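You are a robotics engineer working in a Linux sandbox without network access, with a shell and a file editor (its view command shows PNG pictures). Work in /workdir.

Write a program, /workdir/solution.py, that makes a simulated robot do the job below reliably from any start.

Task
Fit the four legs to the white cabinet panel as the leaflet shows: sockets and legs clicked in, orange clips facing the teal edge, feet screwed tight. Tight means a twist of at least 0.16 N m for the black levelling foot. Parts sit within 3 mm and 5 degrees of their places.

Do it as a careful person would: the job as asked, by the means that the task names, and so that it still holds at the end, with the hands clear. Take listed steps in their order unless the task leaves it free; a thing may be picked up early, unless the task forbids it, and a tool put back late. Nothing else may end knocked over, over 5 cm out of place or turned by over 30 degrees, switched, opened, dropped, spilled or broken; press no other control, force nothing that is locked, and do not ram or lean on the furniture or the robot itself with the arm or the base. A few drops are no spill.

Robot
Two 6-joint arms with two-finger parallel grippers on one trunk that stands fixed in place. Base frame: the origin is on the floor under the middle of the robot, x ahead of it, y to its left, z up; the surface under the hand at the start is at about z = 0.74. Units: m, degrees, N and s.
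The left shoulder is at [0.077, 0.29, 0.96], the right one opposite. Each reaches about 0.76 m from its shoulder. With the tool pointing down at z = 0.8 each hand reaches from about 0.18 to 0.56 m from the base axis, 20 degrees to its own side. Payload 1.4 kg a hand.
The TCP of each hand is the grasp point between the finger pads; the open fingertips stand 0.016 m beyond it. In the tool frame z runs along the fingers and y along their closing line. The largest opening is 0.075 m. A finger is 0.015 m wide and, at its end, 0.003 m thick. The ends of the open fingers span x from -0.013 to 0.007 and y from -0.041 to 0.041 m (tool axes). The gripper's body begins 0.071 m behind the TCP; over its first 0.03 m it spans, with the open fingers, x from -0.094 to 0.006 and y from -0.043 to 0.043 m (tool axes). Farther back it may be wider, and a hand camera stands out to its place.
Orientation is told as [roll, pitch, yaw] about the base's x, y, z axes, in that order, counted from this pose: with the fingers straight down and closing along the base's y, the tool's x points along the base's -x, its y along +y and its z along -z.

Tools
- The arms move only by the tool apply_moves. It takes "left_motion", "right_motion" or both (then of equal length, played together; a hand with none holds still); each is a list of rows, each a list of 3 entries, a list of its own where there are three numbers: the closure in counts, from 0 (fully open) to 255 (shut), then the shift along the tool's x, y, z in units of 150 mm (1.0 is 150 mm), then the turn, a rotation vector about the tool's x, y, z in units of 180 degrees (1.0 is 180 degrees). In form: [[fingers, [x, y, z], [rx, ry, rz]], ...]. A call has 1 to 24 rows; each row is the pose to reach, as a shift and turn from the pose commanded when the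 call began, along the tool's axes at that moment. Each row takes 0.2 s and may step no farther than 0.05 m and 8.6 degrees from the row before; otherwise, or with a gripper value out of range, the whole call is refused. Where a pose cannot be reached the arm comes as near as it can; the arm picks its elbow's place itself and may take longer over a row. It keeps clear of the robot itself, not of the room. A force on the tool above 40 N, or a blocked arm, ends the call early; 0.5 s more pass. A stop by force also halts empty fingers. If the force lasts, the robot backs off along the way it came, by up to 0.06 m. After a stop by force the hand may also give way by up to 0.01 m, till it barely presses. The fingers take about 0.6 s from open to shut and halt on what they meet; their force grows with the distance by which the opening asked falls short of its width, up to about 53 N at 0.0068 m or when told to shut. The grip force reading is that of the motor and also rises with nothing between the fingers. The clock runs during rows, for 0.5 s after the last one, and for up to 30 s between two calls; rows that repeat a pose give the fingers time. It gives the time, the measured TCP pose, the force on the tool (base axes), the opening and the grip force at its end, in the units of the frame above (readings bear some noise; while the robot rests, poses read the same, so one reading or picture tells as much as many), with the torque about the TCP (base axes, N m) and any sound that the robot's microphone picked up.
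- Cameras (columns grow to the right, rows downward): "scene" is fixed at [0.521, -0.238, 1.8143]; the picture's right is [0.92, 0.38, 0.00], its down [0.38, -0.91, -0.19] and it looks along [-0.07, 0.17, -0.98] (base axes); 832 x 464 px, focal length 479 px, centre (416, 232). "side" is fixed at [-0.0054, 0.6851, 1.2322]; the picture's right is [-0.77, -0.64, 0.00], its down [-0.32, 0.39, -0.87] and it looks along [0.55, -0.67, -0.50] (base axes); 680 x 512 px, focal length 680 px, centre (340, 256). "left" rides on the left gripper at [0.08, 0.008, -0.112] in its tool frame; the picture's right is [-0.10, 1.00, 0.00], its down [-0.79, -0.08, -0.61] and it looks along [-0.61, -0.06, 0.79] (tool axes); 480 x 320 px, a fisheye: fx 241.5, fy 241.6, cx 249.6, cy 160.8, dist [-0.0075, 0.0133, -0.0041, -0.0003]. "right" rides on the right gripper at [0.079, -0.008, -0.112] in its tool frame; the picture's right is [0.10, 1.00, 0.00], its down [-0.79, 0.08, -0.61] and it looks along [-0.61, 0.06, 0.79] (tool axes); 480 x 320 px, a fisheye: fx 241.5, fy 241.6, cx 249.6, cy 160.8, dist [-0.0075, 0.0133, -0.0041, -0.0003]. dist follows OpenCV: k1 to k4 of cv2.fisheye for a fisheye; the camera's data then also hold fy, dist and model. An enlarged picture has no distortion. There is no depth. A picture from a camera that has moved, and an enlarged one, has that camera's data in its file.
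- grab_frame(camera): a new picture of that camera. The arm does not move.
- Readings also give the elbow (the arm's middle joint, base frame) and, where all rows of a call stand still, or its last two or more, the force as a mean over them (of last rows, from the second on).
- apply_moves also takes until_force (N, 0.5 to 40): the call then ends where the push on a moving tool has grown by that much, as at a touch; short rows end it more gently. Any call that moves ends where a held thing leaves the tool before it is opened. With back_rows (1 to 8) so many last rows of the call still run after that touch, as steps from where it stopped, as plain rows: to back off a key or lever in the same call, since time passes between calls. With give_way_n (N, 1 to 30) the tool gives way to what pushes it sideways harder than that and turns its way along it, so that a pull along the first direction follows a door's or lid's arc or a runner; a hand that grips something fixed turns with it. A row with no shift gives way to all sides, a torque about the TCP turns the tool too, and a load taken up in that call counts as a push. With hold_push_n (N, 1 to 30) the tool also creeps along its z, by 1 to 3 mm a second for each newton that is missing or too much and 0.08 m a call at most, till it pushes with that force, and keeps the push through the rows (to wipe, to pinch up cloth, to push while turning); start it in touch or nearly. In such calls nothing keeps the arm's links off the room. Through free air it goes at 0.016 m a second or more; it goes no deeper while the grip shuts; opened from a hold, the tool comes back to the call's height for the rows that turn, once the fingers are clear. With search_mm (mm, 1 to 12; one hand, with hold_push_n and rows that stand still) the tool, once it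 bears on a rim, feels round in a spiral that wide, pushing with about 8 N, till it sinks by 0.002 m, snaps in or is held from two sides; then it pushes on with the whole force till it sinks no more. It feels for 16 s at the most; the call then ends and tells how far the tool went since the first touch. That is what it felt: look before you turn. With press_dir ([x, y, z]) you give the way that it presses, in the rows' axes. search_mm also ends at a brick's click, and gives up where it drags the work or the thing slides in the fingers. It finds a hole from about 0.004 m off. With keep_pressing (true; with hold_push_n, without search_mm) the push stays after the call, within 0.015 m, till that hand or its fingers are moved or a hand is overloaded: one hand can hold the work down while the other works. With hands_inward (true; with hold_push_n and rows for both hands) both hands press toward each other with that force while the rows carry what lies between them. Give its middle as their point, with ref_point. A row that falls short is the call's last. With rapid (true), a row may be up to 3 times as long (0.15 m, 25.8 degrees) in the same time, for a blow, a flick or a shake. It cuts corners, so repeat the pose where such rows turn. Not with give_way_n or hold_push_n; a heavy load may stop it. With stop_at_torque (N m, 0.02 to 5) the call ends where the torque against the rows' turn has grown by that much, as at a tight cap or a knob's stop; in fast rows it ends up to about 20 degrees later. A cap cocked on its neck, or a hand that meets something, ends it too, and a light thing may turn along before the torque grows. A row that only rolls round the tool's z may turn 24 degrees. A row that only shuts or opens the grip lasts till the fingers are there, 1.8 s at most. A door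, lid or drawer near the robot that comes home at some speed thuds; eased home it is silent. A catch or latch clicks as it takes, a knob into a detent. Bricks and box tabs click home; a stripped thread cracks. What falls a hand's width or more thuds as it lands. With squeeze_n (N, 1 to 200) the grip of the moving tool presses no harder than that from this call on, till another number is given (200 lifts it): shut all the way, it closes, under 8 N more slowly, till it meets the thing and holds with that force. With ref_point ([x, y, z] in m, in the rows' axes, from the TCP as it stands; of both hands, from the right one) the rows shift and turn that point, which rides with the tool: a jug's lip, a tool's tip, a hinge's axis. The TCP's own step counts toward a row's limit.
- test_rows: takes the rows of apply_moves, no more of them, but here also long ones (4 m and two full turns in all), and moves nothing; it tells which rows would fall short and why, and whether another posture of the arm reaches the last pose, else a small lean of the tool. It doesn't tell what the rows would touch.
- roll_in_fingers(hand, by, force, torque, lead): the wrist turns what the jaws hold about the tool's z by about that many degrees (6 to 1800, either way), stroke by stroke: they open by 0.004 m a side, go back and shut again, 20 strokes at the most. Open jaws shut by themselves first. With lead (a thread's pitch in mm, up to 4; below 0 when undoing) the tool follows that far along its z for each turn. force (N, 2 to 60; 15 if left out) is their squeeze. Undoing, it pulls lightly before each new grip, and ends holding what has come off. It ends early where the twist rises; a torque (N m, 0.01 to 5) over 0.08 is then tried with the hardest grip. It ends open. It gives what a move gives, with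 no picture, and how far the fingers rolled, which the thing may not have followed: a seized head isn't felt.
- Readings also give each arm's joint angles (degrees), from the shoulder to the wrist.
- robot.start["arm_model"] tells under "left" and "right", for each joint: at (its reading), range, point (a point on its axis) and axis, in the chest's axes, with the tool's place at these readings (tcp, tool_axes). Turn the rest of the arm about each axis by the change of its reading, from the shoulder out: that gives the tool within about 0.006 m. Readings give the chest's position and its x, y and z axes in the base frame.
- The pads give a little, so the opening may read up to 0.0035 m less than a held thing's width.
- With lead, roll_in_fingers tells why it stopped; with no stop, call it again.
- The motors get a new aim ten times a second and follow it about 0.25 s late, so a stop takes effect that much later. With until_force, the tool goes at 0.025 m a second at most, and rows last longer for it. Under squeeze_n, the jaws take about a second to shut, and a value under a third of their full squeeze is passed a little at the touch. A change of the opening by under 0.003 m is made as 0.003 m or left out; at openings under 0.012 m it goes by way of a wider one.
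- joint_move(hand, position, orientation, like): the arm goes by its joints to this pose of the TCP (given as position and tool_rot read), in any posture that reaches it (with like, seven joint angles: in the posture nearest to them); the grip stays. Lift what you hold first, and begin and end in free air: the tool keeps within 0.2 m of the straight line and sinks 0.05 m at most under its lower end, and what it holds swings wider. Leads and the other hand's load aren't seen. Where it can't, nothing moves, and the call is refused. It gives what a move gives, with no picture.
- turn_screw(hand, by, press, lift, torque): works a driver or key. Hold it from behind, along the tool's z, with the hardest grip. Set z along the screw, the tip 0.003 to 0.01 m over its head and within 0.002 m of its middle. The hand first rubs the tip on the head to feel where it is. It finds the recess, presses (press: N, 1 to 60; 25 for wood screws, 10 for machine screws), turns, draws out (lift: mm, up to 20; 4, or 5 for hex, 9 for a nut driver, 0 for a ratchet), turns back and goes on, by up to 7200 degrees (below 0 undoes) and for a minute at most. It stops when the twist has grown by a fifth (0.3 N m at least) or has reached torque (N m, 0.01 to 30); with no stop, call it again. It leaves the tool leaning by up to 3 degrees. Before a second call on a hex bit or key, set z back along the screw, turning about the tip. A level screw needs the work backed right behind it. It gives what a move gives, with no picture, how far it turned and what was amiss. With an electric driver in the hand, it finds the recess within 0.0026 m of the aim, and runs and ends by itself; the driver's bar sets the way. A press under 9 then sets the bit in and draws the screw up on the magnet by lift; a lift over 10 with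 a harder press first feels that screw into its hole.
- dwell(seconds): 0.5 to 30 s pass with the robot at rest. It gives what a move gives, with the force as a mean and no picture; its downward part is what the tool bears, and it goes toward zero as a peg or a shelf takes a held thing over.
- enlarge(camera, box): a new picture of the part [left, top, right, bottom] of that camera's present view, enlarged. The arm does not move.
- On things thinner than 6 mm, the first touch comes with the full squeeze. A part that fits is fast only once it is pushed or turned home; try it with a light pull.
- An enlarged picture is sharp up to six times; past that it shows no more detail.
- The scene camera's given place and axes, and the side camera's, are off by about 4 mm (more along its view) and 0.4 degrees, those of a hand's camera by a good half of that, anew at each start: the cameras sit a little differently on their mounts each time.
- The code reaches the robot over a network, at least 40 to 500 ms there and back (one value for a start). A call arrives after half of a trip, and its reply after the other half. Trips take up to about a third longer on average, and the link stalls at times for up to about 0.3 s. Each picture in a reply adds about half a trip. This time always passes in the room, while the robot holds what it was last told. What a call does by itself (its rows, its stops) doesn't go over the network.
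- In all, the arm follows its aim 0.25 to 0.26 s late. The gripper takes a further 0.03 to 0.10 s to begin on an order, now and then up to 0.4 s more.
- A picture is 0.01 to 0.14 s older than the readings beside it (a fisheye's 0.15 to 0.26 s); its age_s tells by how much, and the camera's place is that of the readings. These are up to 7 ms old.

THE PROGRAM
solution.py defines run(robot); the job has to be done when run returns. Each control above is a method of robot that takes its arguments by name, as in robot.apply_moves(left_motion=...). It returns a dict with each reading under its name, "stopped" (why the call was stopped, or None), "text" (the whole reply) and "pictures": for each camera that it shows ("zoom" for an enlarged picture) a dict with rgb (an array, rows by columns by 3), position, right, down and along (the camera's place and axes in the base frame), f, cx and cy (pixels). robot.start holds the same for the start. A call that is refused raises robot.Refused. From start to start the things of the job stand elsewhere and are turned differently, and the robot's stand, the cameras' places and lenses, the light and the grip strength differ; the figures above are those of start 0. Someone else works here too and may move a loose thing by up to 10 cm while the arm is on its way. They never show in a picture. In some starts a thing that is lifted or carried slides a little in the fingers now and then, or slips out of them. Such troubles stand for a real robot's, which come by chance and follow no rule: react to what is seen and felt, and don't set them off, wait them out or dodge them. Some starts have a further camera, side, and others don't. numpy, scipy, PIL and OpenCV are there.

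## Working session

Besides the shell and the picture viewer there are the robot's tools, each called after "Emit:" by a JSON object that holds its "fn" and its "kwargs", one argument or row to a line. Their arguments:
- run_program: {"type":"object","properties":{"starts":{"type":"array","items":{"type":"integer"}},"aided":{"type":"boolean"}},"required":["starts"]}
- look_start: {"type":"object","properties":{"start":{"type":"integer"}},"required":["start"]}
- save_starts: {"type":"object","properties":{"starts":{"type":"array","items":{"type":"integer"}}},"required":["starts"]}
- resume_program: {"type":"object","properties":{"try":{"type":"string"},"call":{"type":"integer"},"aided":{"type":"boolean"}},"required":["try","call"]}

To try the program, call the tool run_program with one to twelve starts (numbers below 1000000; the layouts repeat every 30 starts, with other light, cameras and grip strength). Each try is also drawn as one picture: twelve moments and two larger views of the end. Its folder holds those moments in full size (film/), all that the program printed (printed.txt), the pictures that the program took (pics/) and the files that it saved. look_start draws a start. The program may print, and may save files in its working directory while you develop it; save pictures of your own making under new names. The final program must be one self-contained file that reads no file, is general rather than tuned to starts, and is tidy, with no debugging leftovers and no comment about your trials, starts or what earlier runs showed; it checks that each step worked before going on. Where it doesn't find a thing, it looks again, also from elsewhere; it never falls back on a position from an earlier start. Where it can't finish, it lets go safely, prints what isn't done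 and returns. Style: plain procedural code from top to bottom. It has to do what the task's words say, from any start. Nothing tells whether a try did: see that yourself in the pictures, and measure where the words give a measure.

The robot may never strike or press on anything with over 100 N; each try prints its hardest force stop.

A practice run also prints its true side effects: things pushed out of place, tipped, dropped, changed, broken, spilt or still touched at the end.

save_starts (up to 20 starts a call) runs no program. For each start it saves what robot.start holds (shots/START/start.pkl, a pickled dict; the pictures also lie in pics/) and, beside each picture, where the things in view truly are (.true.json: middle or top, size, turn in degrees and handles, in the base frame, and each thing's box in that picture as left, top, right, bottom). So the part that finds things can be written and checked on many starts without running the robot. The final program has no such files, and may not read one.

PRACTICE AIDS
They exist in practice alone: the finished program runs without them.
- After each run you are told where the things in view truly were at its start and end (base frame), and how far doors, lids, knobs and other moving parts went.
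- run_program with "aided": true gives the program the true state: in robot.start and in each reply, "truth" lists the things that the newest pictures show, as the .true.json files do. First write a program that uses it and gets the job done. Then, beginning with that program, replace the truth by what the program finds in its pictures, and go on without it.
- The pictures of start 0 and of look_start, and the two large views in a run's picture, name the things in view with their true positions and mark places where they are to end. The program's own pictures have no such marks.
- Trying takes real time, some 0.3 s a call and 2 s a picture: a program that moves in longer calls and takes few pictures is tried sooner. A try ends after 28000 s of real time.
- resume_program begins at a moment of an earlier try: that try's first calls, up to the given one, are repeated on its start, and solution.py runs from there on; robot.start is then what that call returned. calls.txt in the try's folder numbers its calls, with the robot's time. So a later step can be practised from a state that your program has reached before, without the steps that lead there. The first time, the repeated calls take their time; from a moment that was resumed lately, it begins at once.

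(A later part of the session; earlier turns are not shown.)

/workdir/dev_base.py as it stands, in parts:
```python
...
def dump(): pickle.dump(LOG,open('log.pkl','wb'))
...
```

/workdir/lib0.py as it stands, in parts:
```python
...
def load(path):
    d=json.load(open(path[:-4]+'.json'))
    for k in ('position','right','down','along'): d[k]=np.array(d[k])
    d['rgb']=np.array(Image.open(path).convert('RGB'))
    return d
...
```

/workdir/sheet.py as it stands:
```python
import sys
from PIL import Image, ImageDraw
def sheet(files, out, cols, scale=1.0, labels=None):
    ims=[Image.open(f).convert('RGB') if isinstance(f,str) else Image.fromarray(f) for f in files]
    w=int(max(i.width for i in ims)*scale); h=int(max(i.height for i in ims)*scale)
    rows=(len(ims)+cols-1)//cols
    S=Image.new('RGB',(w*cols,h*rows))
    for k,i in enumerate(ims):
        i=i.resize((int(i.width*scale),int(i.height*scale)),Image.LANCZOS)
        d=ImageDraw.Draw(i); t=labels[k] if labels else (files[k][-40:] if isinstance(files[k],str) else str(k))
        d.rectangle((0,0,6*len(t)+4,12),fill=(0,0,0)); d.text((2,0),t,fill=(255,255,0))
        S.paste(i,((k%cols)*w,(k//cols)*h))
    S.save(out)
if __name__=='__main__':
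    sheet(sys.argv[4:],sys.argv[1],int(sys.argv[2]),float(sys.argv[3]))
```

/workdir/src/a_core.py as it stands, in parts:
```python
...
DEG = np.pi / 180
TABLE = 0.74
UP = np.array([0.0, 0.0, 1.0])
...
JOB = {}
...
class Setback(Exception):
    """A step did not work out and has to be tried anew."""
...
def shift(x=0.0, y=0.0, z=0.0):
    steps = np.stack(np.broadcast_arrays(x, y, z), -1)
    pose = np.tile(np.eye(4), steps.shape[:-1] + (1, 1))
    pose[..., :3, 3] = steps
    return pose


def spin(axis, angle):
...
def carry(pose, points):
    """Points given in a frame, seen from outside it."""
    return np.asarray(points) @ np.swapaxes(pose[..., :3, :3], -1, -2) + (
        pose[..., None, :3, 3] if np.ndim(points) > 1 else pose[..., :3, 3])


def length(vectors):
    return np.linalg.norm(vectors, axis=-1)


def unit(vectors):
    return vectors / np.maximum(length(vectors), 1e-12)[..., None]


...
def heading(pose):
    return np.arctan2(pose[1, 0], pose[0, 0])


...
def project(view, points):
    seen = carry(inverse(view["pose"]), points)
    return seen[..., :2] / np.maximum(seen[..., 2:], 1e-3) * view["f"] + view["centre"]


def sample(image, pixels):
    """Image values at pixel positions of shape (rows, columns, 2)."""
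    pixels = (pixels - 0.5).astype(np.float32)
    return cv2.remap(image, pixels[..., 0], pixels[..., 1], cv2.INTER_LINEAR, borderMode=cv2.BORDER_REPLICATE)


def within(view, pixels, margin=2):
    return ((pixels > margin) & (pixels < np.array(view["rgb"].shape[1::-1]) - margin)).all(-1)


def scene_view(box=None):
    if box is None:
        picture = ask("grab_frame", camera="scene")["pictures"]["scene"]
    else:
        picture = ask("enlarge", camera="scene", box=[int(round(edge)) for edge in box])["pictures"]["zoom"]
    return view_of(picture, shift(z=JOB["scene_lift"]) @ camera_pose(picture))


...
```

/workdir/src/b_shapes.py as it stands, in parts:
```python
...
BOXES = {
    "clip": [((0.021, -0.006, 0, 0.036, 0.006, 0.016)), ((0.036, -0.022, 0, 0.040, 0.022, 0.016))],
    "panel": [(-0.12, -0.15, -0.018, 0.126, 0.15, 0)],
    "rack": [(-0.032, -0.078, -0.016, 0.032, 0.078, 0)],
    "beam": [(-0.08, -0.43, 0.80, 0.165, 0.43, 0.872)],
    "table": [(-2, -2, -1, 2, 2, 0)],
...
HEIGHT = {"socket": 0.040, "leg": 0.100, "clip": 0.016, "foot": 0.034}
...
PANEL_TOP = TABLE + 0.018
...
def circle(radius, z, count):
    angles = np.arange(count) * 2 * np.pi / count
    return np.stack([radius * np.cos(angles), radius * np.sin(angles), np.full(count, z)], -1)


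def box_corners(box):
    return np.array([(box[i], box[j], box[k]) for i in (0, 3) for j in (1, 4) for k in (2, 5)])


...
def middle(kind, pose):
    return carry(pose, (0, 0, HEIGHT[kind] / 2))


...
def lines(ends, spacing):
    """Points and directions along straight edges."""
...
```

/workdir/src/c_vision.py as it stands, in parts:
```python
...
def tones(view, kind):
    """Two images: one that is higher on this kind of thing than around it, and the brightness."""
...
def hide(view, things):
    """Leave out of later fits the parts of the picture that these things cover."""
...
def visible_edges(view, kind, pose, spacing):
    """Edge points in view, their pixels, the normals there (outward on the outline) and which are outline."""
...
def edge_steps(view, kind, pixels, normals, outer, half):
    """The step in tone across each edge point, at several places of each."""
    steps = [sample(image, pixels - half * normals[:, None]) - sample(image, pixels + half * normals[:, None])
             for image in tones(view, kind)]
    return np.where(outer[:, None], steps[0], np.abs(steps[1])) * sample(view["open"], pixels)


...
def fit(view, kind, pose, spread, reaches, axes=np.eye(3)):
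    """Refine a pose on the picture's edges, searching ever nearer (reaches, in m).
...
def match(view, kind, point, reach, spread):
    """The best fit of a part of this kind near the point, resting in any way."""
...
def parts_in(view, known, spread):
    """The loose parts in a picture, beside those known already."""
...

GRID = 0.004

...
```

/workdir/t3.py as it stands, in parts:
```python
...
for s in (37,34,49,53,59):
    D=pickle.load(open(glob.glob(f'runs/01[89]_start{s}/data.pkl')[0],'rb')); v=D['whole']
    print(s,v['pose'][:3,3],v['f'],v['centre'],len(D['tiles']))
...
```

```bash
cd /workdir; python - <<'E'
s=open('src/c_vision.py').read()
s=s[:s.index('GRID = 0.004')].rstrip()+'\n'
s+='''

def find_board(view, likeness, corners, xs, ys, turns):
    """Where a flat thing with these corners stands out most among the places given: contrast and pose."""
    points, ways = map(np.concatenate, lines([(corners[k - 1], corners[k]) for k in range(4)], 0.03))
    inward = corners.mean(0) - points
    inward = 0.008 * unit(inward - ways * (inward * ways).sum(1, keepdims=True))
    x, y = (grid.ravel() for grid in np.meshgrid(xs, ys))
    best = (-1.0, None)
    for turn in turns * DEG:
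        poses = shift(x, y) @ spin("z", turn)
        inner, outer = (project(view, carry(poses, points + side * inward)) for side in (1, -1))
        steps = np.clip(sample(likeness, inner) - sample(likeness, outer), -0.2, 0.4) * within(view, outer)
        if steps.mean(1).max() > best[0]:
            best = steps.mean(1).max(), poses[steps.mean(1).argmax()]
    return best


def top_corners(kind):
    return box_corners(BOXES[kind][0])[[1, 3, 7, 5]]


def find_panel(view):
    """The panel's pose as the scene camera has it."""
    corners = top_corners("panel") + PANEL_TOP * UP
    contrast, pose = find_board(view, tones(view, "panel")[0], corners, np.arange(0.25, 0.75, 0.008),
                                np.arange(-0.3, 0.3, 0.008), np.arange(0, 180, 4))
    pose = shift(z=PANEL_TOP) @ pose
    label = np.stack(np.meshgrid(np.linspace(0.095, 0.125, 9), np.linspace(-0.04, 0.04, 15), 0.0), -1)[:, :, 0]
    teal = [np.diff(np.log(sample(view["rgb"], project(view, carry(pose, label * (side, 1, 1)))) + 10))[..., 0].mean()
            for side in (1, -1)]
    hide(view, [])
    panel = fit(view, "panel", pose @ spin("z", np.pi * (teal[1] > teal[0])), (0.01, 0.01, 0.01, 0.003, 0.003, 0.1),
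                (0.012, 0.008, 0.005, 0.003, 0.002, 0.001))
    if panel["share"] < 0.6 or abs(teal[1] - teal[0]) < 0.05:
        raise Setback("the panel is not to be seen")
    return panel


def level(pose, z):
    return shift(pose[0, 3], pose[1, 3], z) @ spin("z", heading(pose))


def table_reach(view, way):
    """The point where the table ends on this way from the panel's middle."""
    out, along = np.meshgrid(np.arange(0.1, 0.62, 0.002), np.linspace(-0.2, 0.2, 61))
    start = JOB["panel"]["pose"][:3, 3] * (1, 1, 0) + TABLE * UP
    pixels = project(view, start + out[..., None] * way + along[..., None] * np.cross(way, UP))
    colours, shown = np.log(sample(view["rgb"], pixels) + 10), sample(view["open"], pixels) > 0.99
    steps = np.ma.array(colours[:, 4:] - colours[:, :-4], mask=np.repeat(~(shown[:, 4:] & shown[:, :-4])[..., None], 3, 2))
    is_edge = (length(np.ma.median(steps, 0).filled(0)) > 0.15) & (steps.count(0)[:, 0] > 25)
    return start + way * out[0, 3 + np.argmax(np.append(is_edge, True))]


def on_table(point, inset=-0.03):
    front, left, right = JOB["table"]
    return (point[..., 0] > front + inset) & (point[..., 0] < 0.9) & (
        point[..., 1] < left - inset) & (point[..., 1] > right + inset)


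def find_fixtures(view):
    """The racks, the leaflet and the table's edges; what stands beside the table counts as a wall."""
    x, y = JOB["panel"]["pose"][:2, 3]
    fixtures = [{"kind": "beam", "pose": np.eye(4)}]
    red, green, blue = cv2.split(np.log(cv2.GaussianBlur(view["rgb"], (0, 0), 1.5) + 10))
    for side in (-1, 1):
        contrast, pose = find_board(view, green - blue, top_corners("rack") + (TABLE + 0.016) * UP,
                                    x + np.arange(-0.2, 0.2, 0.005), y + side * np.arange(0.14, 0.36, 0.005),
                                    np.arange(0, 180, 4))
        if contrast > 0.2:
            fixtures.append({"kind": "rack", "pose": shift(z=TABLE + 0.016) @ pose})
    lean = shift(z=TABLE) @ spin("y", -60 * DEG)
    paper = cv2.morphologyEx(blue - red + 0.3 * blue, cv2.MORPH_CLOSE, np.ones((5, 5)))
    contrast, pose = find_board(view, paper, carry(lean, top_corners("leaflet")), x + np.arange(0.12, 0.42, 0.006),
                                y + np.arange(-0.25, 0.25, 0.008), np.arange(-24, 25, 2))
    fixtures.append({"kind": "leaflet", "pose": pose @ lean})
    hide(view, fixtures[1:] + [JOB["panel"]])
    front, left, right = (table_reach(view, np.array(way)) for way in ((-1, 0, 0), (0, 1, 0), (0, -1, 0)))
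    JOB["table"] = front[0], left[1], right[1]
    return fixtures


def sharp_scene(whole):
    """The scene camera's picture, pieced together from enlarged ones where the work lies."""
    size = np.array(whole["rgb"].shape[1::-1])
    zoom = min((whole["pose"][2, 3] - TABLE) / whole["f"] / 0.001, 6)
    view = {"rgb": cv2.resize(whole["rgb"], None, fx=zoom, fy=zoom), "pose": whole["pose"], "f": whole["f"] * zoom,
            "centre": whole["centre"] * zoom, "hidden": []}
    points = np.stack(np.meshgrid(np.arange(0.1, 0.9, 0.02), np.arange(-0.7, 0.7, 0.02), TABLE), -1).reshape(-1, 3)
    pixels = project(whole, points[on_table(points, -0.06)])
    pixels, tile = pixels[within(whole, pixels)], size / zoom
    low, high = pixels.min(0), pixels.max(0)
    starts = [np.linspace(first, max(last - span, first), int((last - first) / span) + 1)
              for first, last, span in zip(low, high, tile)]
    for corner in np.stack(np.meshgrid(*starts), -1).reshape(-1, 2):
        if ((pixels > corner) & (pixels < corner + tile)).all(1).any():
            paste(view, scene_view([*corner, *np.minimum(corner + tile, size)]))
    return view


def paste(view, piece):
    scale = view["f"] / piece["f"]
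    offset = view["centre"] - 0.5 - scale * (piece["centre"] - 0.5)
    cv2.warpAffine(piece["rgb"], np.c_[scale * np.eye(2), offset], view["rgb"].shape[1::-1], view["rgb"],
                   borderMode=cv2.BORDER_TRANSPARENT)
'''
open('src/c_vision.py','w').write(s)
s=open('src/b_shapes.py').read()
s=s.replace('''    "beam": [''','''    "leaflet": [(0, -0.21, -0.02, 0.3, 0.21, 0)],
    "beam": [''')
open('src/b_shapes.py','w').write(s)
E
cat > offl.py <<'E'
import pickle,glob,sys,time
from sheet import sheet
for f in sorted(glob.glob('/workdir/src/[a-y]_*.py')): exec(open(f).read())
np.set_printoptions(precision=4,suppress=True,linewidth=150)
def big(v): return dict({k:x for k,x in v.items() if k not in('grey','panel','clip','open')},rgb=v['rgb'].astype(np.float32))
def draw(view,things,im=None,col=(0,255,0),sc=1):
    im=np.ascontiguousarray(view['rgb'].astype(np.uint8)) if im is None else im
    for t in things:
        if t['kind'] in HEIGHT or t['kind']=='panel':
            for p in visible_edges(view,t['kind'],t['pose'],0.003)[1]*sc: cv2.circle(im,(int(p[0]),int(p[1])),0,col,-1)
            if t['kind']=='leg': p=project(view,carry(t['pose'],(0,0,0.085)))*sc; cv2.circle(im,(int(p[0]),int(p[1])),3,(255,0,0),-1)
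        elif t['kind'] in BOXES:
            cv2.polylines(im,[(project(view,carry(t['pose'],top_corners(t['kind'])))*sc).astype(np.int32)],True,(0,255,255),1)
    return im
E
cat > t4.py <<'E'
from offl import *
ims=[]
for f in sorted(glob.glob('runs/01[89]*/data.pkl')):
    D=pickle.load(open(f,'rb')); v=big(D['whole']); t0=time.time()
    p=find_panel(v); t1=time.time(); JOB['panel']=p
    T=[t for t in D['truth'] if 'panel' in t['name']][0]
    F=find_fixtures(v)
    print(f[5:17],p['pose'][:3,3],round(heading(p['pose'])/DEG,1),round(p['share'],2),T['centre'],T['yaw'],np.array(JOB['table']),round(t1-t0,1),round(time.time()-t1,1))
    im=draw(v,F+[p]); a,l,r=JOB['table']
    cv2.polylines(im,[project(v,np.array([(0.9,l,TABLE),(a,l,TABLE),(a,r,TABLE),(0.9,r,TABLE)])).astype(np.int32)],False,(255,0,255),1); ims.append(im)
sheet(ims,'v/a.png',3,0.7)
E
python t4.py
```

```text
018_start37/ [ 0.3559 -0.0307  0.7719] -179.8 0.95 [0.352, -0.03, 0.749] -90.0 [ 0.1419  0.3753 -0.4127] 0.9 0.9
019_start34/ [0.4868 0.0148 0.7608] -175.9 0.96 [0.491, 0.014, 0.749] -86.0 [ 0.2268  0.2468 -0.1832] 0.8 0.9
019_start35/ [ 0.5638 -0.0827  0.7635] 179.4 0.96 [0.571, -0.086, 0.749] -90.0 [ 0.3238  0.2133 -0.2527] 0.8 0.9
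019_start43/ [ 0.5276 -0.1426  0.7623] 174.7 0.95 [0.535, -0.139, 0.749] -95.0 [ 0.2736  0.0714 -0.3166] 0.8 0.9
019_start44/ [0.4862 0.055  0.7612] -89.1 0.83 [0.474, 0.056, 0.749] 1.0 [ 0.2942  0.411  -0.185 ] 0.8 1.0
019_start49/ [ 0.4011 -0.0425  0.7685] 177.5 1.0 [0.392, -0.043, 0.749] -93.0 [ 0.1851  0.1455 -0.4305] 0.8 0.9
019_start50/ [0.4625 0.0235 0.7588] 178.8 0.86 [0.462, 0.03, 0.749] -91.0 [ 0.2325  0.2555 -0.1685] 0.8 0.9
019_start53/ [0.5463 0.0794 0.7616] -177.0 1.0 [0.541, 0.08, 0.749] -87.0 [ 0.2863  0.2774 -0.3266] 0.8 0.9
019_start59/ [0.4252 0.032  0.7622] 177.1 0.99 [0.42, 0.031, 0.749] -93.0 [ 0.2332  0.214  -0.224 ] 0.8 0.9
```

View /workdir/v/a.png

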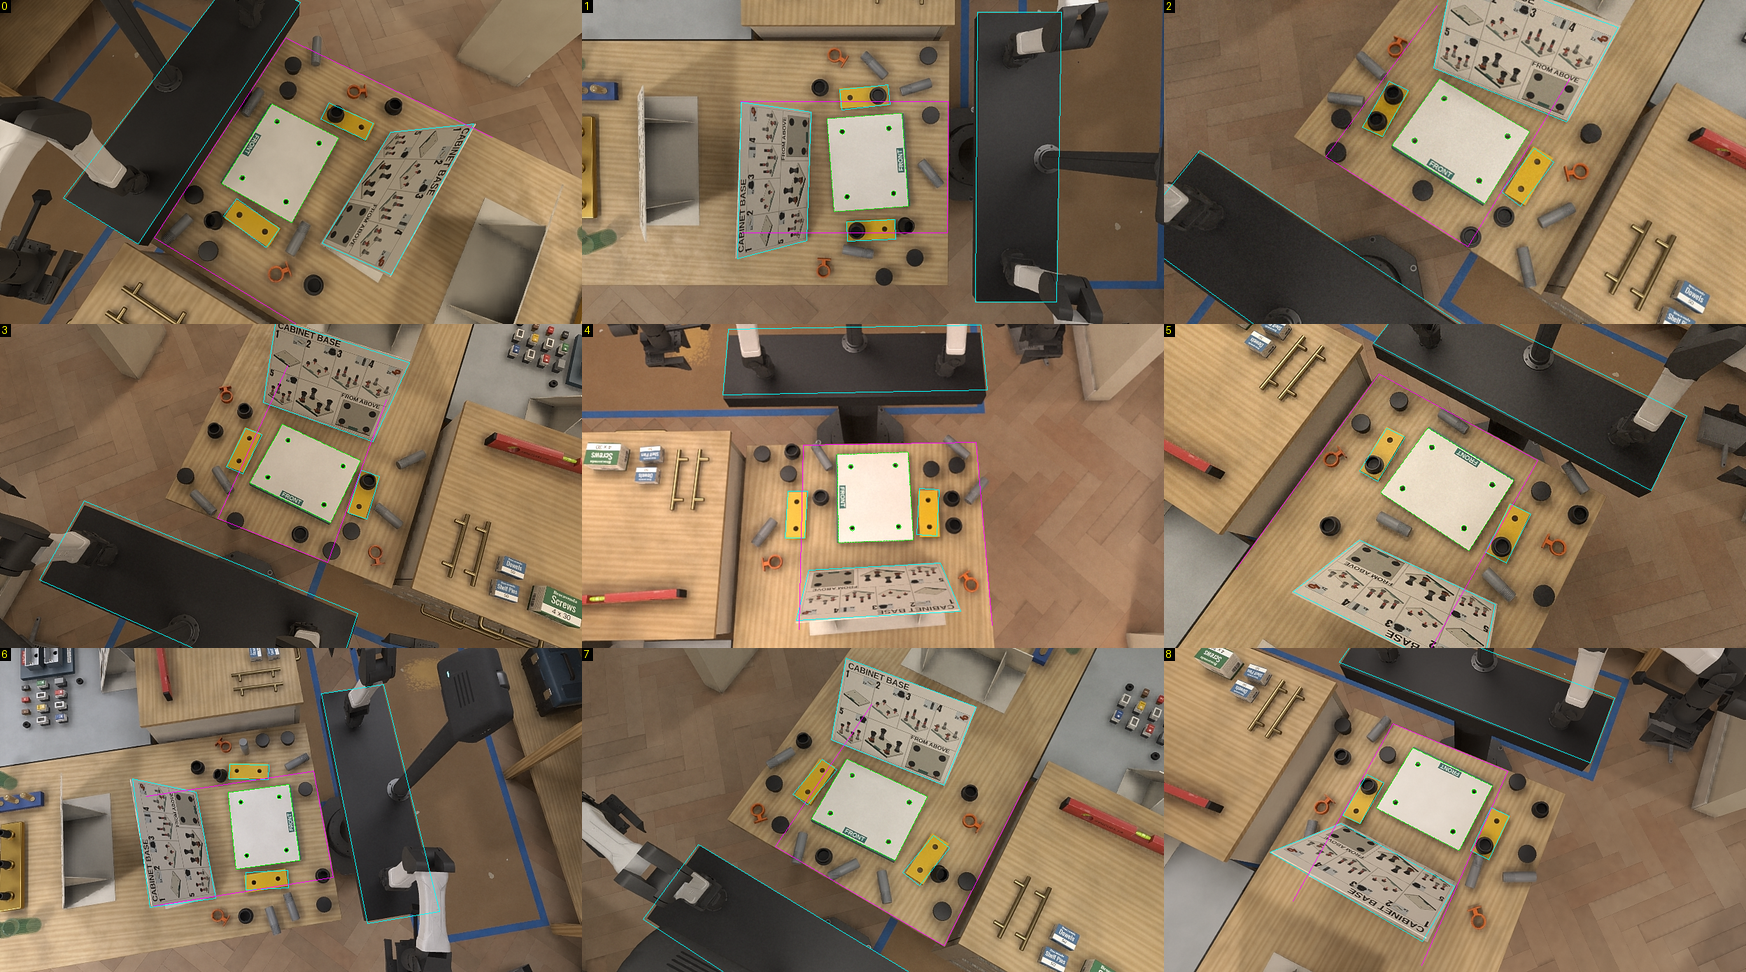

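```bash
cd /workdir; cat > t5.py <<'E'
from offl import *
im=np.full((9*100,3*520,3),255,np.uint8)
for i,f in enumerate(sorted(glob.glob('runs/01[89]*/data.pkl'))):
    D=pickle.load(open(f,'rb')); view=big(D['whole'])
    JOB['panel']=find_panel(view); F=find_fixtures(view)
    for j,way in enumerate(np.array(((-1, 0, 0), (0, 1, 0), (0, -1, 0)))):
        out, along = np.meshgrid(np.arange(0.1, 0.62, 0.002), np.linspace(-0.2, 0.2, 61))
        start = JOB["panel"]["pose"][:3, 3] * (1, 1, 0) + TABLE * UP
        pixels = project(view, start + out[..., None] * way + along[..., None] * np.cross(way, UP))
        colours, shown = np.log(sample(view["rgb"], pixels) + 10), sample(view["open"], pixels) > 0.99
        colours[~shown]=np.nan
        import warnings; warnings.simplefilter('ignore')
        p=np.nan_to_num(np.nanmedian(colours,0),nan=5.5)
        for c,col in enumerate(((255,0,0),(0,160,0),(0,0,255))):
            cv2.polylines(im,[np.c_[j*520+np.arange(260)*2,i*100+np.clip((5.5-p[:,c])*60,0,99)].astype(np.int32)],False,col)
cv2.imwrite('v/a.png',im[...,::-1])
E
python t5.py
```

```text
(no output)
```

View /workdir/v/a.png

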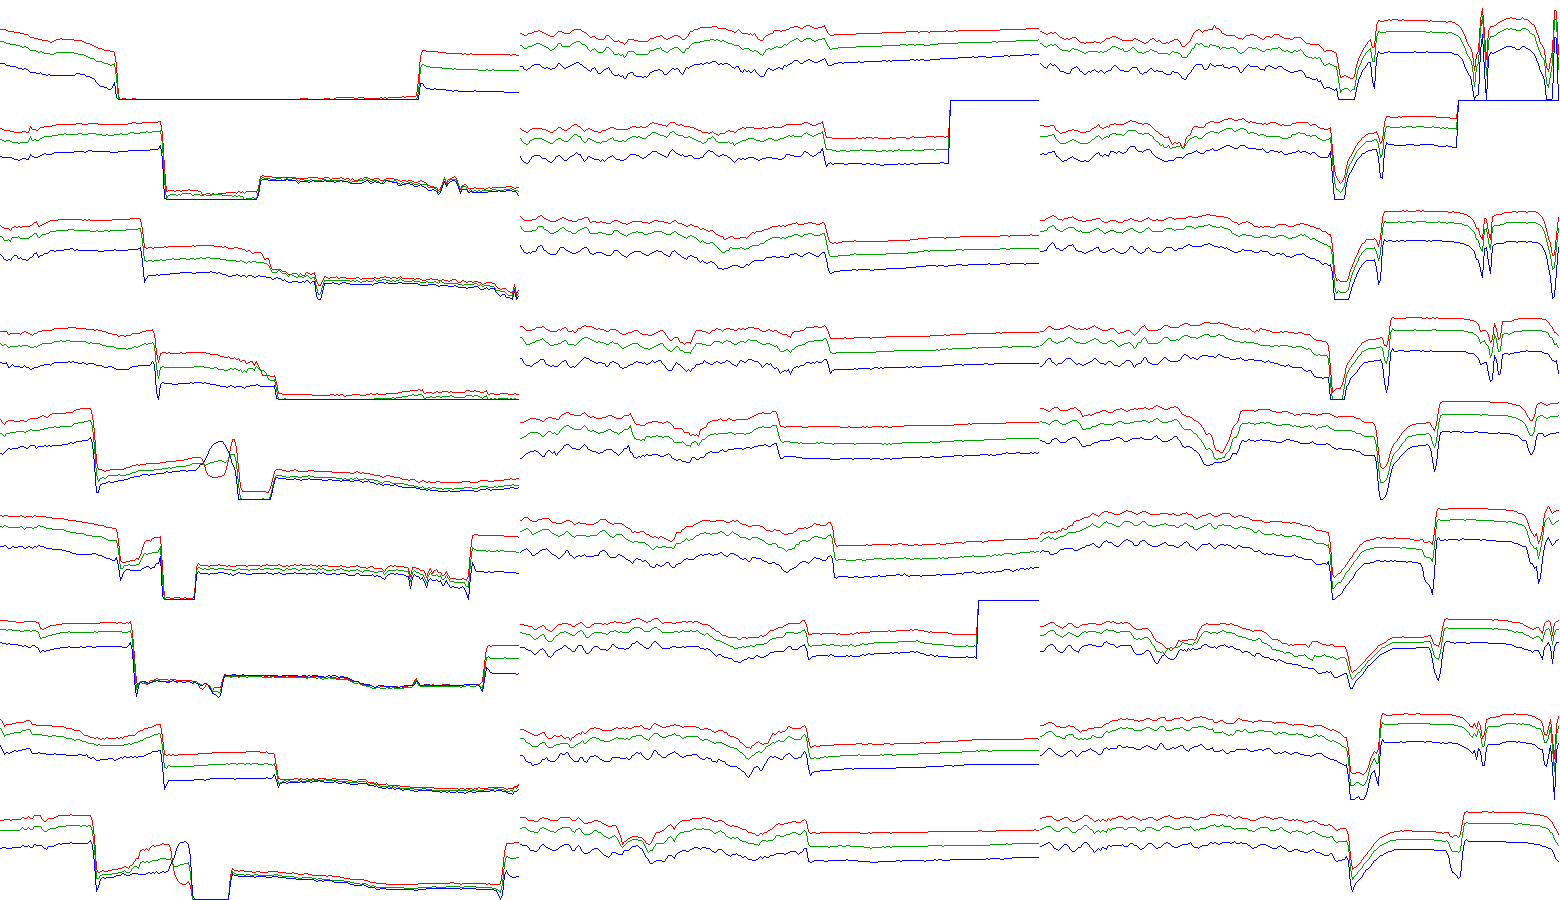

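```bash
cd /workdir; python - <<'E'
s=open('src/c_vision.py').read()
a=s.index('    colours, shown = np.log(sample(view["rgb"], pixels) + 10)'); b=s.index('def on_table')
s=s[:a]+'''    green = np.ma.array(np.log(sample(view["rgb"], pixels)[..., 1] + 10), mask=sample(view["open"], pixels) < 0.99)
    drops = green[:, :-9] - np.ma.maximum(green[:, 3:-6], green[:, 9:])
    is_edge = (np.ma.median(drops, 0).filled(0) > 0.12) & (drops.count(0) > 25)
    return start + way * out[0, 2 + np.argmax(np.append(is_edge, True))]


'''+s[b:]
open('src/c_vision.py','w').write(s)
E
cat >> offl.py <<'E'
KIND={'socket':'black leg socket','leg':'grey cabinet leg','clip':'orange plinth clip','foot':'black levelling foot'}
def mosaic(D):
    whole=big(D['whole']); zoom=D['tiles'][0]['f']/whole['f']
    view = {"rgb": cv2.resize(whole["rgb"], None, fx=zoom, fy=zoom), "pose": whole["pose"], "f": whole["f"] * zoom, "centre": whole["centre"] * zoom, "hidden": []}
    for t in D['tiles']: paste(view,big(t))
    return view
def true_of(T,part):
    c=middle(part['kind'],part['pose']) if part['kind']!='clip' else carry(part['pose'],(0.009,0,0.008))
    t=min([t for t in T if t['name'] in KIND.values()],key=lambda t:length(np.array(t['centre'])-c))
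    return t,c-t['centre']
def tilt_of(pose): return np.arccos(np.clip(pose[2,2],-1,1))/DEG
E
cat > t4.py <<'E'
from offl import *
ims=[]
for f in sorted(glob.glob('runs/01[89]*/data.pkl')):
    D=pickle.load(open(f,'rb')); v=big(D['whole']); t0=time.time()
    p=find_panel(v); JOB['panel']=p; JOB['fixtures']=F=find_fixtures(v)
    m=mosaic(D); hide(m,[]); z0=p['pose'][2,3]
    p=fit(m,'panel',p['pose'],(0.005,0.005,0.01,0.003,0.003,0.05),(0.003,0.002,0.001,0.001))
    lift=PANEL_TOP-p['pose'][2,3]; m['pose']=shift(z=lift)@m['pose']; p['pose']=level(p['pose'],PANEL_TOP); JOB['panel']=p
    t1=time.time()
    parts=parts_in(m,[t for t in F if t['kind']!='rack'],(0.005,0.005,0.0015,0.06,0.06,0.2))
    print(f[5:17],np.array(JOB['table']),round(JOB['table'][1]-JOB['table'][2],3),'z0',round(z0-PANEL_TOP,4),round(-lift,4),len(parts),round(time.time()-t1,1))
    E=[]
    for part in parts:
        t,e=true_of(D['truth'],part); E.append((*t['centre'][:2],*e))
        if t['name']!=KIND[part['kind']] or length(e)>0.02 or abs(tilt_of(part['pose'])-t['tilt'])>8 or part['share']<0.75: print('   ',part['kind'],t['name'],t['centre'],e,round(tilt_of(part['pose'])),t['tilt'],round(part['share'],2),round(part['found']))
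    E=np.array(E); A=np.c_[E[:,:2]-E[:,:2].mean(0),np.ones(len(E))]; co=np.linalg.lstsq(A,E[:,2:4],rcond=None)[0]; print('    scale',co[0,0].round(4),co[1,1].round(4),'resid',np.abs(A@co-E[:,2:4]).max().round(4),'z',np.abs(E[:,4]).max().round(4))
    im=draw(m,F+[p]+parts); px=project(m,np.array([t['centre'] for t in D['truth'] if t['name'] in KIND.values()])); lo=np.maximum(px.min(0)-60,0).astype(int); hi=(px.max(0)+60).astype(int); ims.append(im[lo[1]:hi[1],lo[0]:hi[0]])
pickle.dump(ims,open('v/ims.pkl','wb'))
E
python t4.py
```

```text
018_start37/ [ 0.1419  0.3753 -0.4267] 0.802 z0 0.0139 0.0123 11 5.9
    foot black leg socket [0.611, -0.301, 0.76] [ 0.001   0.0021 -0.0047] 177 0 1.0 116
    socket black levelling foot [0.185, -0.25, 0.757] [0.0004 0.0002 0.002 ] 179 0 0.98 101
    socket black leg socket [0.581, 0.3, 0.76] [-0.0013  0.0018 -0.0017] 2 0 0.63 66
    foot black leg socket [0.276, -0.285, 0.76] [-0.0032  0.0004 -0.0028] 179 29 0.62 65
    leg grey cabinet leg [0.512, -0.211, 0.756] [ 0.0014  0.0016 -0.0007] 89 90 0.69 101
    scale 0.0013 -0.0006 resid 0.0037 z 0.0047
019_start34/ [ 0.2268  0.4168 -0.3752] 0.792 z0 0.0028 -0.0001 12 5.4
    socket black levelling foot [0.343, 0.321, 0.757] [-0.0074  0.0014  0.002 ] 179 0 1.0 104
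    socket black leg socket [0.461, -0.2, 0.764] [-0.007   0.0003 -0.0011] 2 0 0.67 86
    leg grey cabinet leg [0.473, -0.297, 0.756] [-0.0069  0.0009 -0.0006] 86 90 0.75 110
    scale -0.0003 -0.0001 resid 0.0012 z 0.002
019_start35/ [ 0.3238  0.3233 -0.4727] 0.796 z0 0.0055 0.003 12 4.2
    socket black levelling foot [0.442, 0.225, 0.757] [-0.0072  0.006   0.003 ] 178 0 1.0 103
    socket black levelling foot [0.777, -0.383, 0.757] [-0.0105  0.003   0.0025] 176 0 0.98 102
    leg grey cabinet leg [0.37, -0.41, 0.756] [-0.01    0.0041 -0.0007] 90 90 0.74 107
    leg grey cabinet leg [0.528, -0.412, 0.756] [-0.0107  0.0039 -0.0014] 92 90 0.72 115
    scale -0.0018 0.0015 resid 0.001 z 0.003
019_start43/ [ 0.2736  0.2654 -0.5306] 0.796 z0 0.0043 0.0018 14 4.0
    socket black leg socket [0.58, -0.347, 0.764] [-0.0079 -0.0031 -0.0018] 3 0 0.71 72
    leg grey cabinet leg [0.712, -0.46, 0.756] [-0.0095 -0.0028 -0.0004] 87 90 0.7 111
    leg grey cabinet leg [0.496, -0.446, 0.756] [-0.0087 -0.003  -0.0008] 91 90 0.7 103
    scale 0.0003 0.0014 resid 0.0011 z 0.0018
019_start44/ [ 0.2942  0.413  -0.379 ] 0.792 z0 0.0032 -0.0031 13 4.1
    socket black levelling foot [0.373, 0.337, 0.757] [ 0.0106 -0.0029  0.0022] 178 0 1.0 103
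    socket black levelling foot [0.386, 0.251, 0.757] [ 0.0099 -0.0032  0.0021] 179 0 1.0 100
    socket black leg socket [0.314, -0.218, 0.76] [ 0.0081 -0.0028 -0.0013] 3 0 0.71 71
    socket black leg socket [0.477, -0.118, 0.76] [ 0.0082 -0.0038 -0.0015] 2 0 0.72 76
    foot black leg socket [0.577, 0.316, 0.76] [ 0.0099 -0.0033 -0.004 ] 177 0 0.6 62
    leg grey cabinet leg [0.59, -0.298, 0.756] [ 0.0081 -0.0042 -0.0003] 90 90 0.67 97
    leg grey cabinet leg [0.334, -0.116, 0.756] [ 0.0093 -0.0025 -0.0006] 91 90 0.73 115
    scale -0.0021 -0.0006 resid 0.001 z 0.004
019_start49/ [ 0.1851  0.3695 -0.4305] 0.8 z0 0.0105 0.0093 13 5.1
    socket black levelling foot [0.274, 0.195, 0.757] [ 0.0039 -0.0007  0.0028] 179 0 1.0 101
    socket black leg socket [0.468, 0.173, 0.764] [ 0.0042  0.0006 -0.0021] 3 0 0.69 74
    leg grey cabinet leg [0.559, 0.215, 0.756] [ 0.0052  0.001  -0.0007] 94 90 0.69 102
    leg grey cabinet leg [0.184, 0.263, 0.756] [ 0.0047 -0.0008 -0.0009] 90 90 0.66 97
    scale 0.001 -0.0005 resid 0.001 z 0.0028
019_start50/ [ 0.2325  0.4095 -0.3845] 0.794 z0 0.0008 -0.0035 13 4.9
    socket black leg socket [0.575, 0.351, 0.76] [-0.0023 -0.0077 -0.001 ] 2 0 0.73 94
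    socket black leg socket [0.602, -0.197, 0.76] [-0.0015 -0.007  -0.0001] 29 29 0.7 81
    leg grey cabinet leg [0.295, -0.206, 0.756] [-0.0011 -0.0085 -0.0007] 91 90 0.6 92
    scale 0.0005 -0.0001 resid 0.0007 z 0.0013
019_start53/ [ 0.2863  0.4654 -0.3266] 0.792 z0 0.0036 -0.0001 14 4.2
    socket black levelling foot [0.348, 0.297, 0.757] [ 0.004  -0.0001  0.0024] 178 0 1.0 102
    socket black levelling foot [0.457, 0.395, 0.757] [ 0.004  -0.      0.0027] 177 0 1.0 103
    socket black leg socket [0.462, -0.215, 0.76] [ 0.004  -0.0005 -0.0003] 27 29 0.64 65
    socket black leg socket [0.752, -0.178, 0.76] [ 0.0051  0.0002 -0.0014] 3 0 0.74 75
    socket black leg socket [0.641, 0.4, 0.76] [ 0.0039  0.     -0.0013] 2 0 0.73 75
    scale 0.0005 -0.0005 resid 0.0011 z 0.0027
019_start59/ [ 0.2332  0.418  -0.376 ] 0.794 z0 0.0042 0.0025 11 5.9
    socket black leg socket [0.48, -0.182, 0.764] [ 0.0015  0.0009 -0.002 ] 3 0 0.63 64
    leg grey cabinet leg [0.55, 0.375, 0.756] [-0.0009  0.0011 -0.0013] 92 90 0.72 108
    leg grey cabinet leg [0.591, 0.244, 0.756] [-0.0014  0.0011 -0.0002] 91 90 0.69 101
    scale -0.002 -0.0019 resid 0.0011 z 0.002
```

```bash
cd /workdir; python -c "
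import pickle,cv2
from sheet import sheet
ims=pickle.load(open('v/ims.pkl','rb'))
sheet([ims[0],ims[1]],'v/a.png',2,1.0)"
```

```text
(no output)
```

View /workdir/v/a.png

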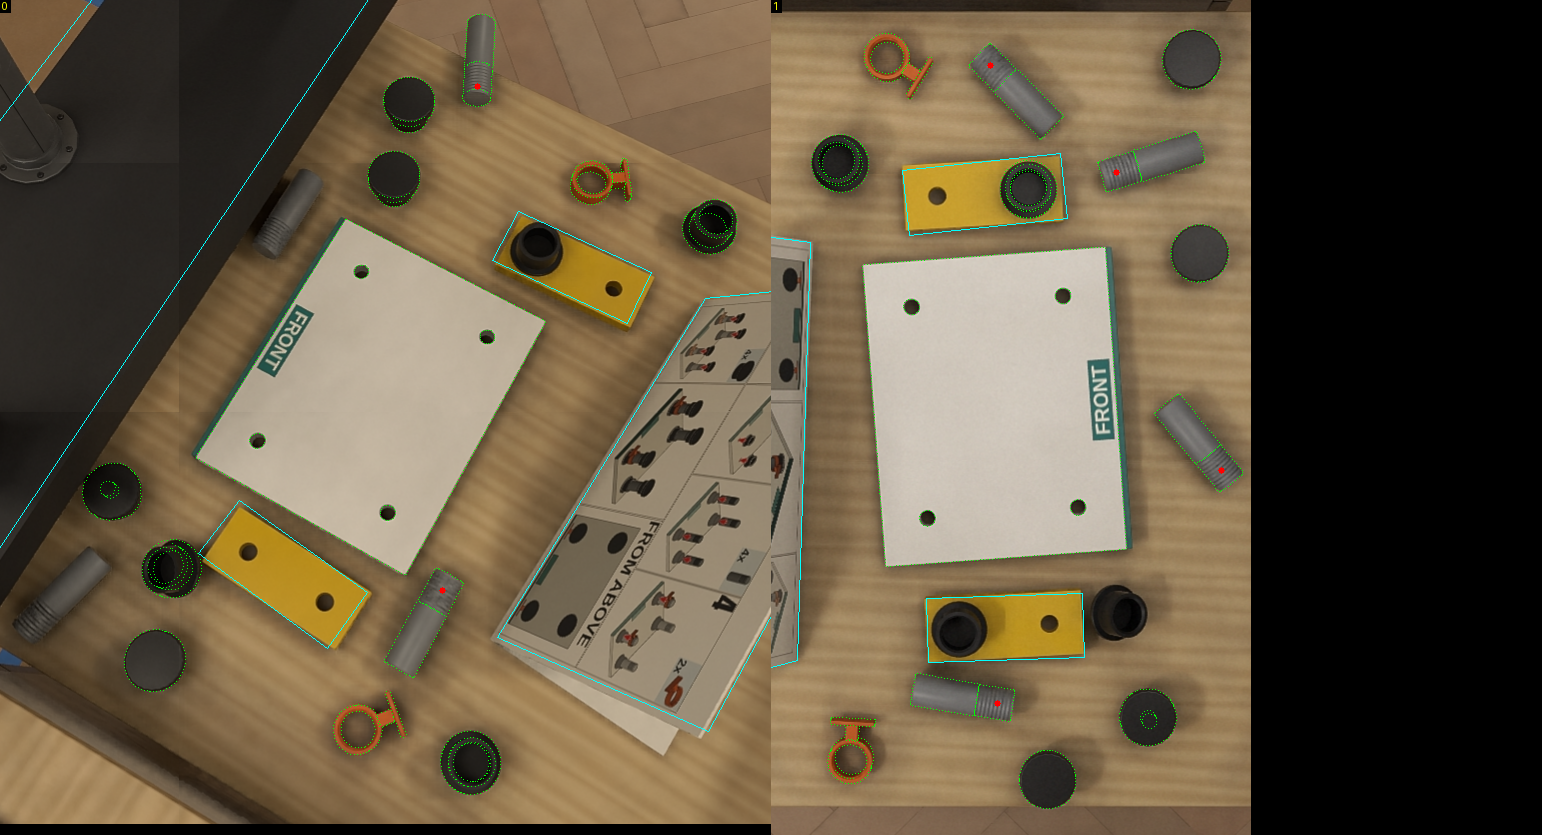

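```bash
cd /workdir; cat > t5.py <<'E'
from offl import *
ims=[]
for s,idx in ((37,None),(34,None)):
    D=pickle.load(open(glob.glob(f'runs/01[89]_start{s}/data.pkl')[0],'rb')); v=big(D['whole'])
    p=find_panel(v); JOB['panel']=p; JOB['fixtures']=F=find_fixtures(v)
    m=mosaic(D); hide(m,[]); 
    p=fit(m,'panel',p['pose'],(0.005,0.005,0.01,0.003,0.003,0.05),(0.003,0.002,0.001,0.001))
    lift=PANEL_TOP-p['pose'][2,3]; m['pose']=shift(z=lift)@m['pose']; p['pose']=level(p['pose'],PANEL_TOP); JOB['panel']=p
    T=[t for t in D['truth'] if 'panel' in t['name']][0]; off=carry(p['pose'],(0.003,0,0))-T['centre']; off[2]=0
    for t in [t for t in D['truth'] if 'socket' in t['name'] and 'rack' not in t['name']]+[t for t in D['truth'] if 'cabinet leg' in t['name']][:1+(s==37)]:
        kind='socket' if 'socket' in t['name'] else 'leg'
        part=match(m,kind,np.array(t['centre'])+off,0.012,(0.005,0.005,0.0015,0.06,0.06,0.2))
        _,px,n,o=visible_edges(m,kind,part['pose'],0.002); c=project(m,middle(kind,part['pose'])).astype(int)-50
        st=np.max([edge_steps(m,kind,(px+d*n)[:,None],n,o,1.0)[:,0] for d in (-.5,0,.5)],0)
        tone=tones(m,kind)[0][c[1]:c[1]+100,c[0]:c[0]+100]
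        im=cv2.resize(np.clip(m['rgb'][c[1]:c[1]+100,c[0]:c[0]+100]*1.5,0,255).astype(np.uint8),None,fx=3,fy=3,interpolation=cv2.INTER_CUBIC)
        for a,oo,ss in zip((px-c)*3,o,st): cv2.circle(im,(int(a[0]),int(a[1])),1 if oo else 0,((0,255,0) if ss>0.18 else (255,0,0)) if oo else (0,200,255),-1)
        ims.append(im); print(s,t['tilt'],round(tilt_of(part['pose'])),round(part['share'],2),round(part['merit']))
sheet(ims,'v/a.png',6,0.9)
E
python t5.py
```

```text
37 0 2 0.35 9
37 0 1 0.67 46
37 0 2 0.65 38
37 29 28 0.49 -2
37 90 88 0.56 2
37 90 89 0.7 30
34 29 2 0.54 4
34 0 2 0.68 22
34 0 0 0.3 7
34 0 1 0.76 57
34 90 88 0.86 58
```

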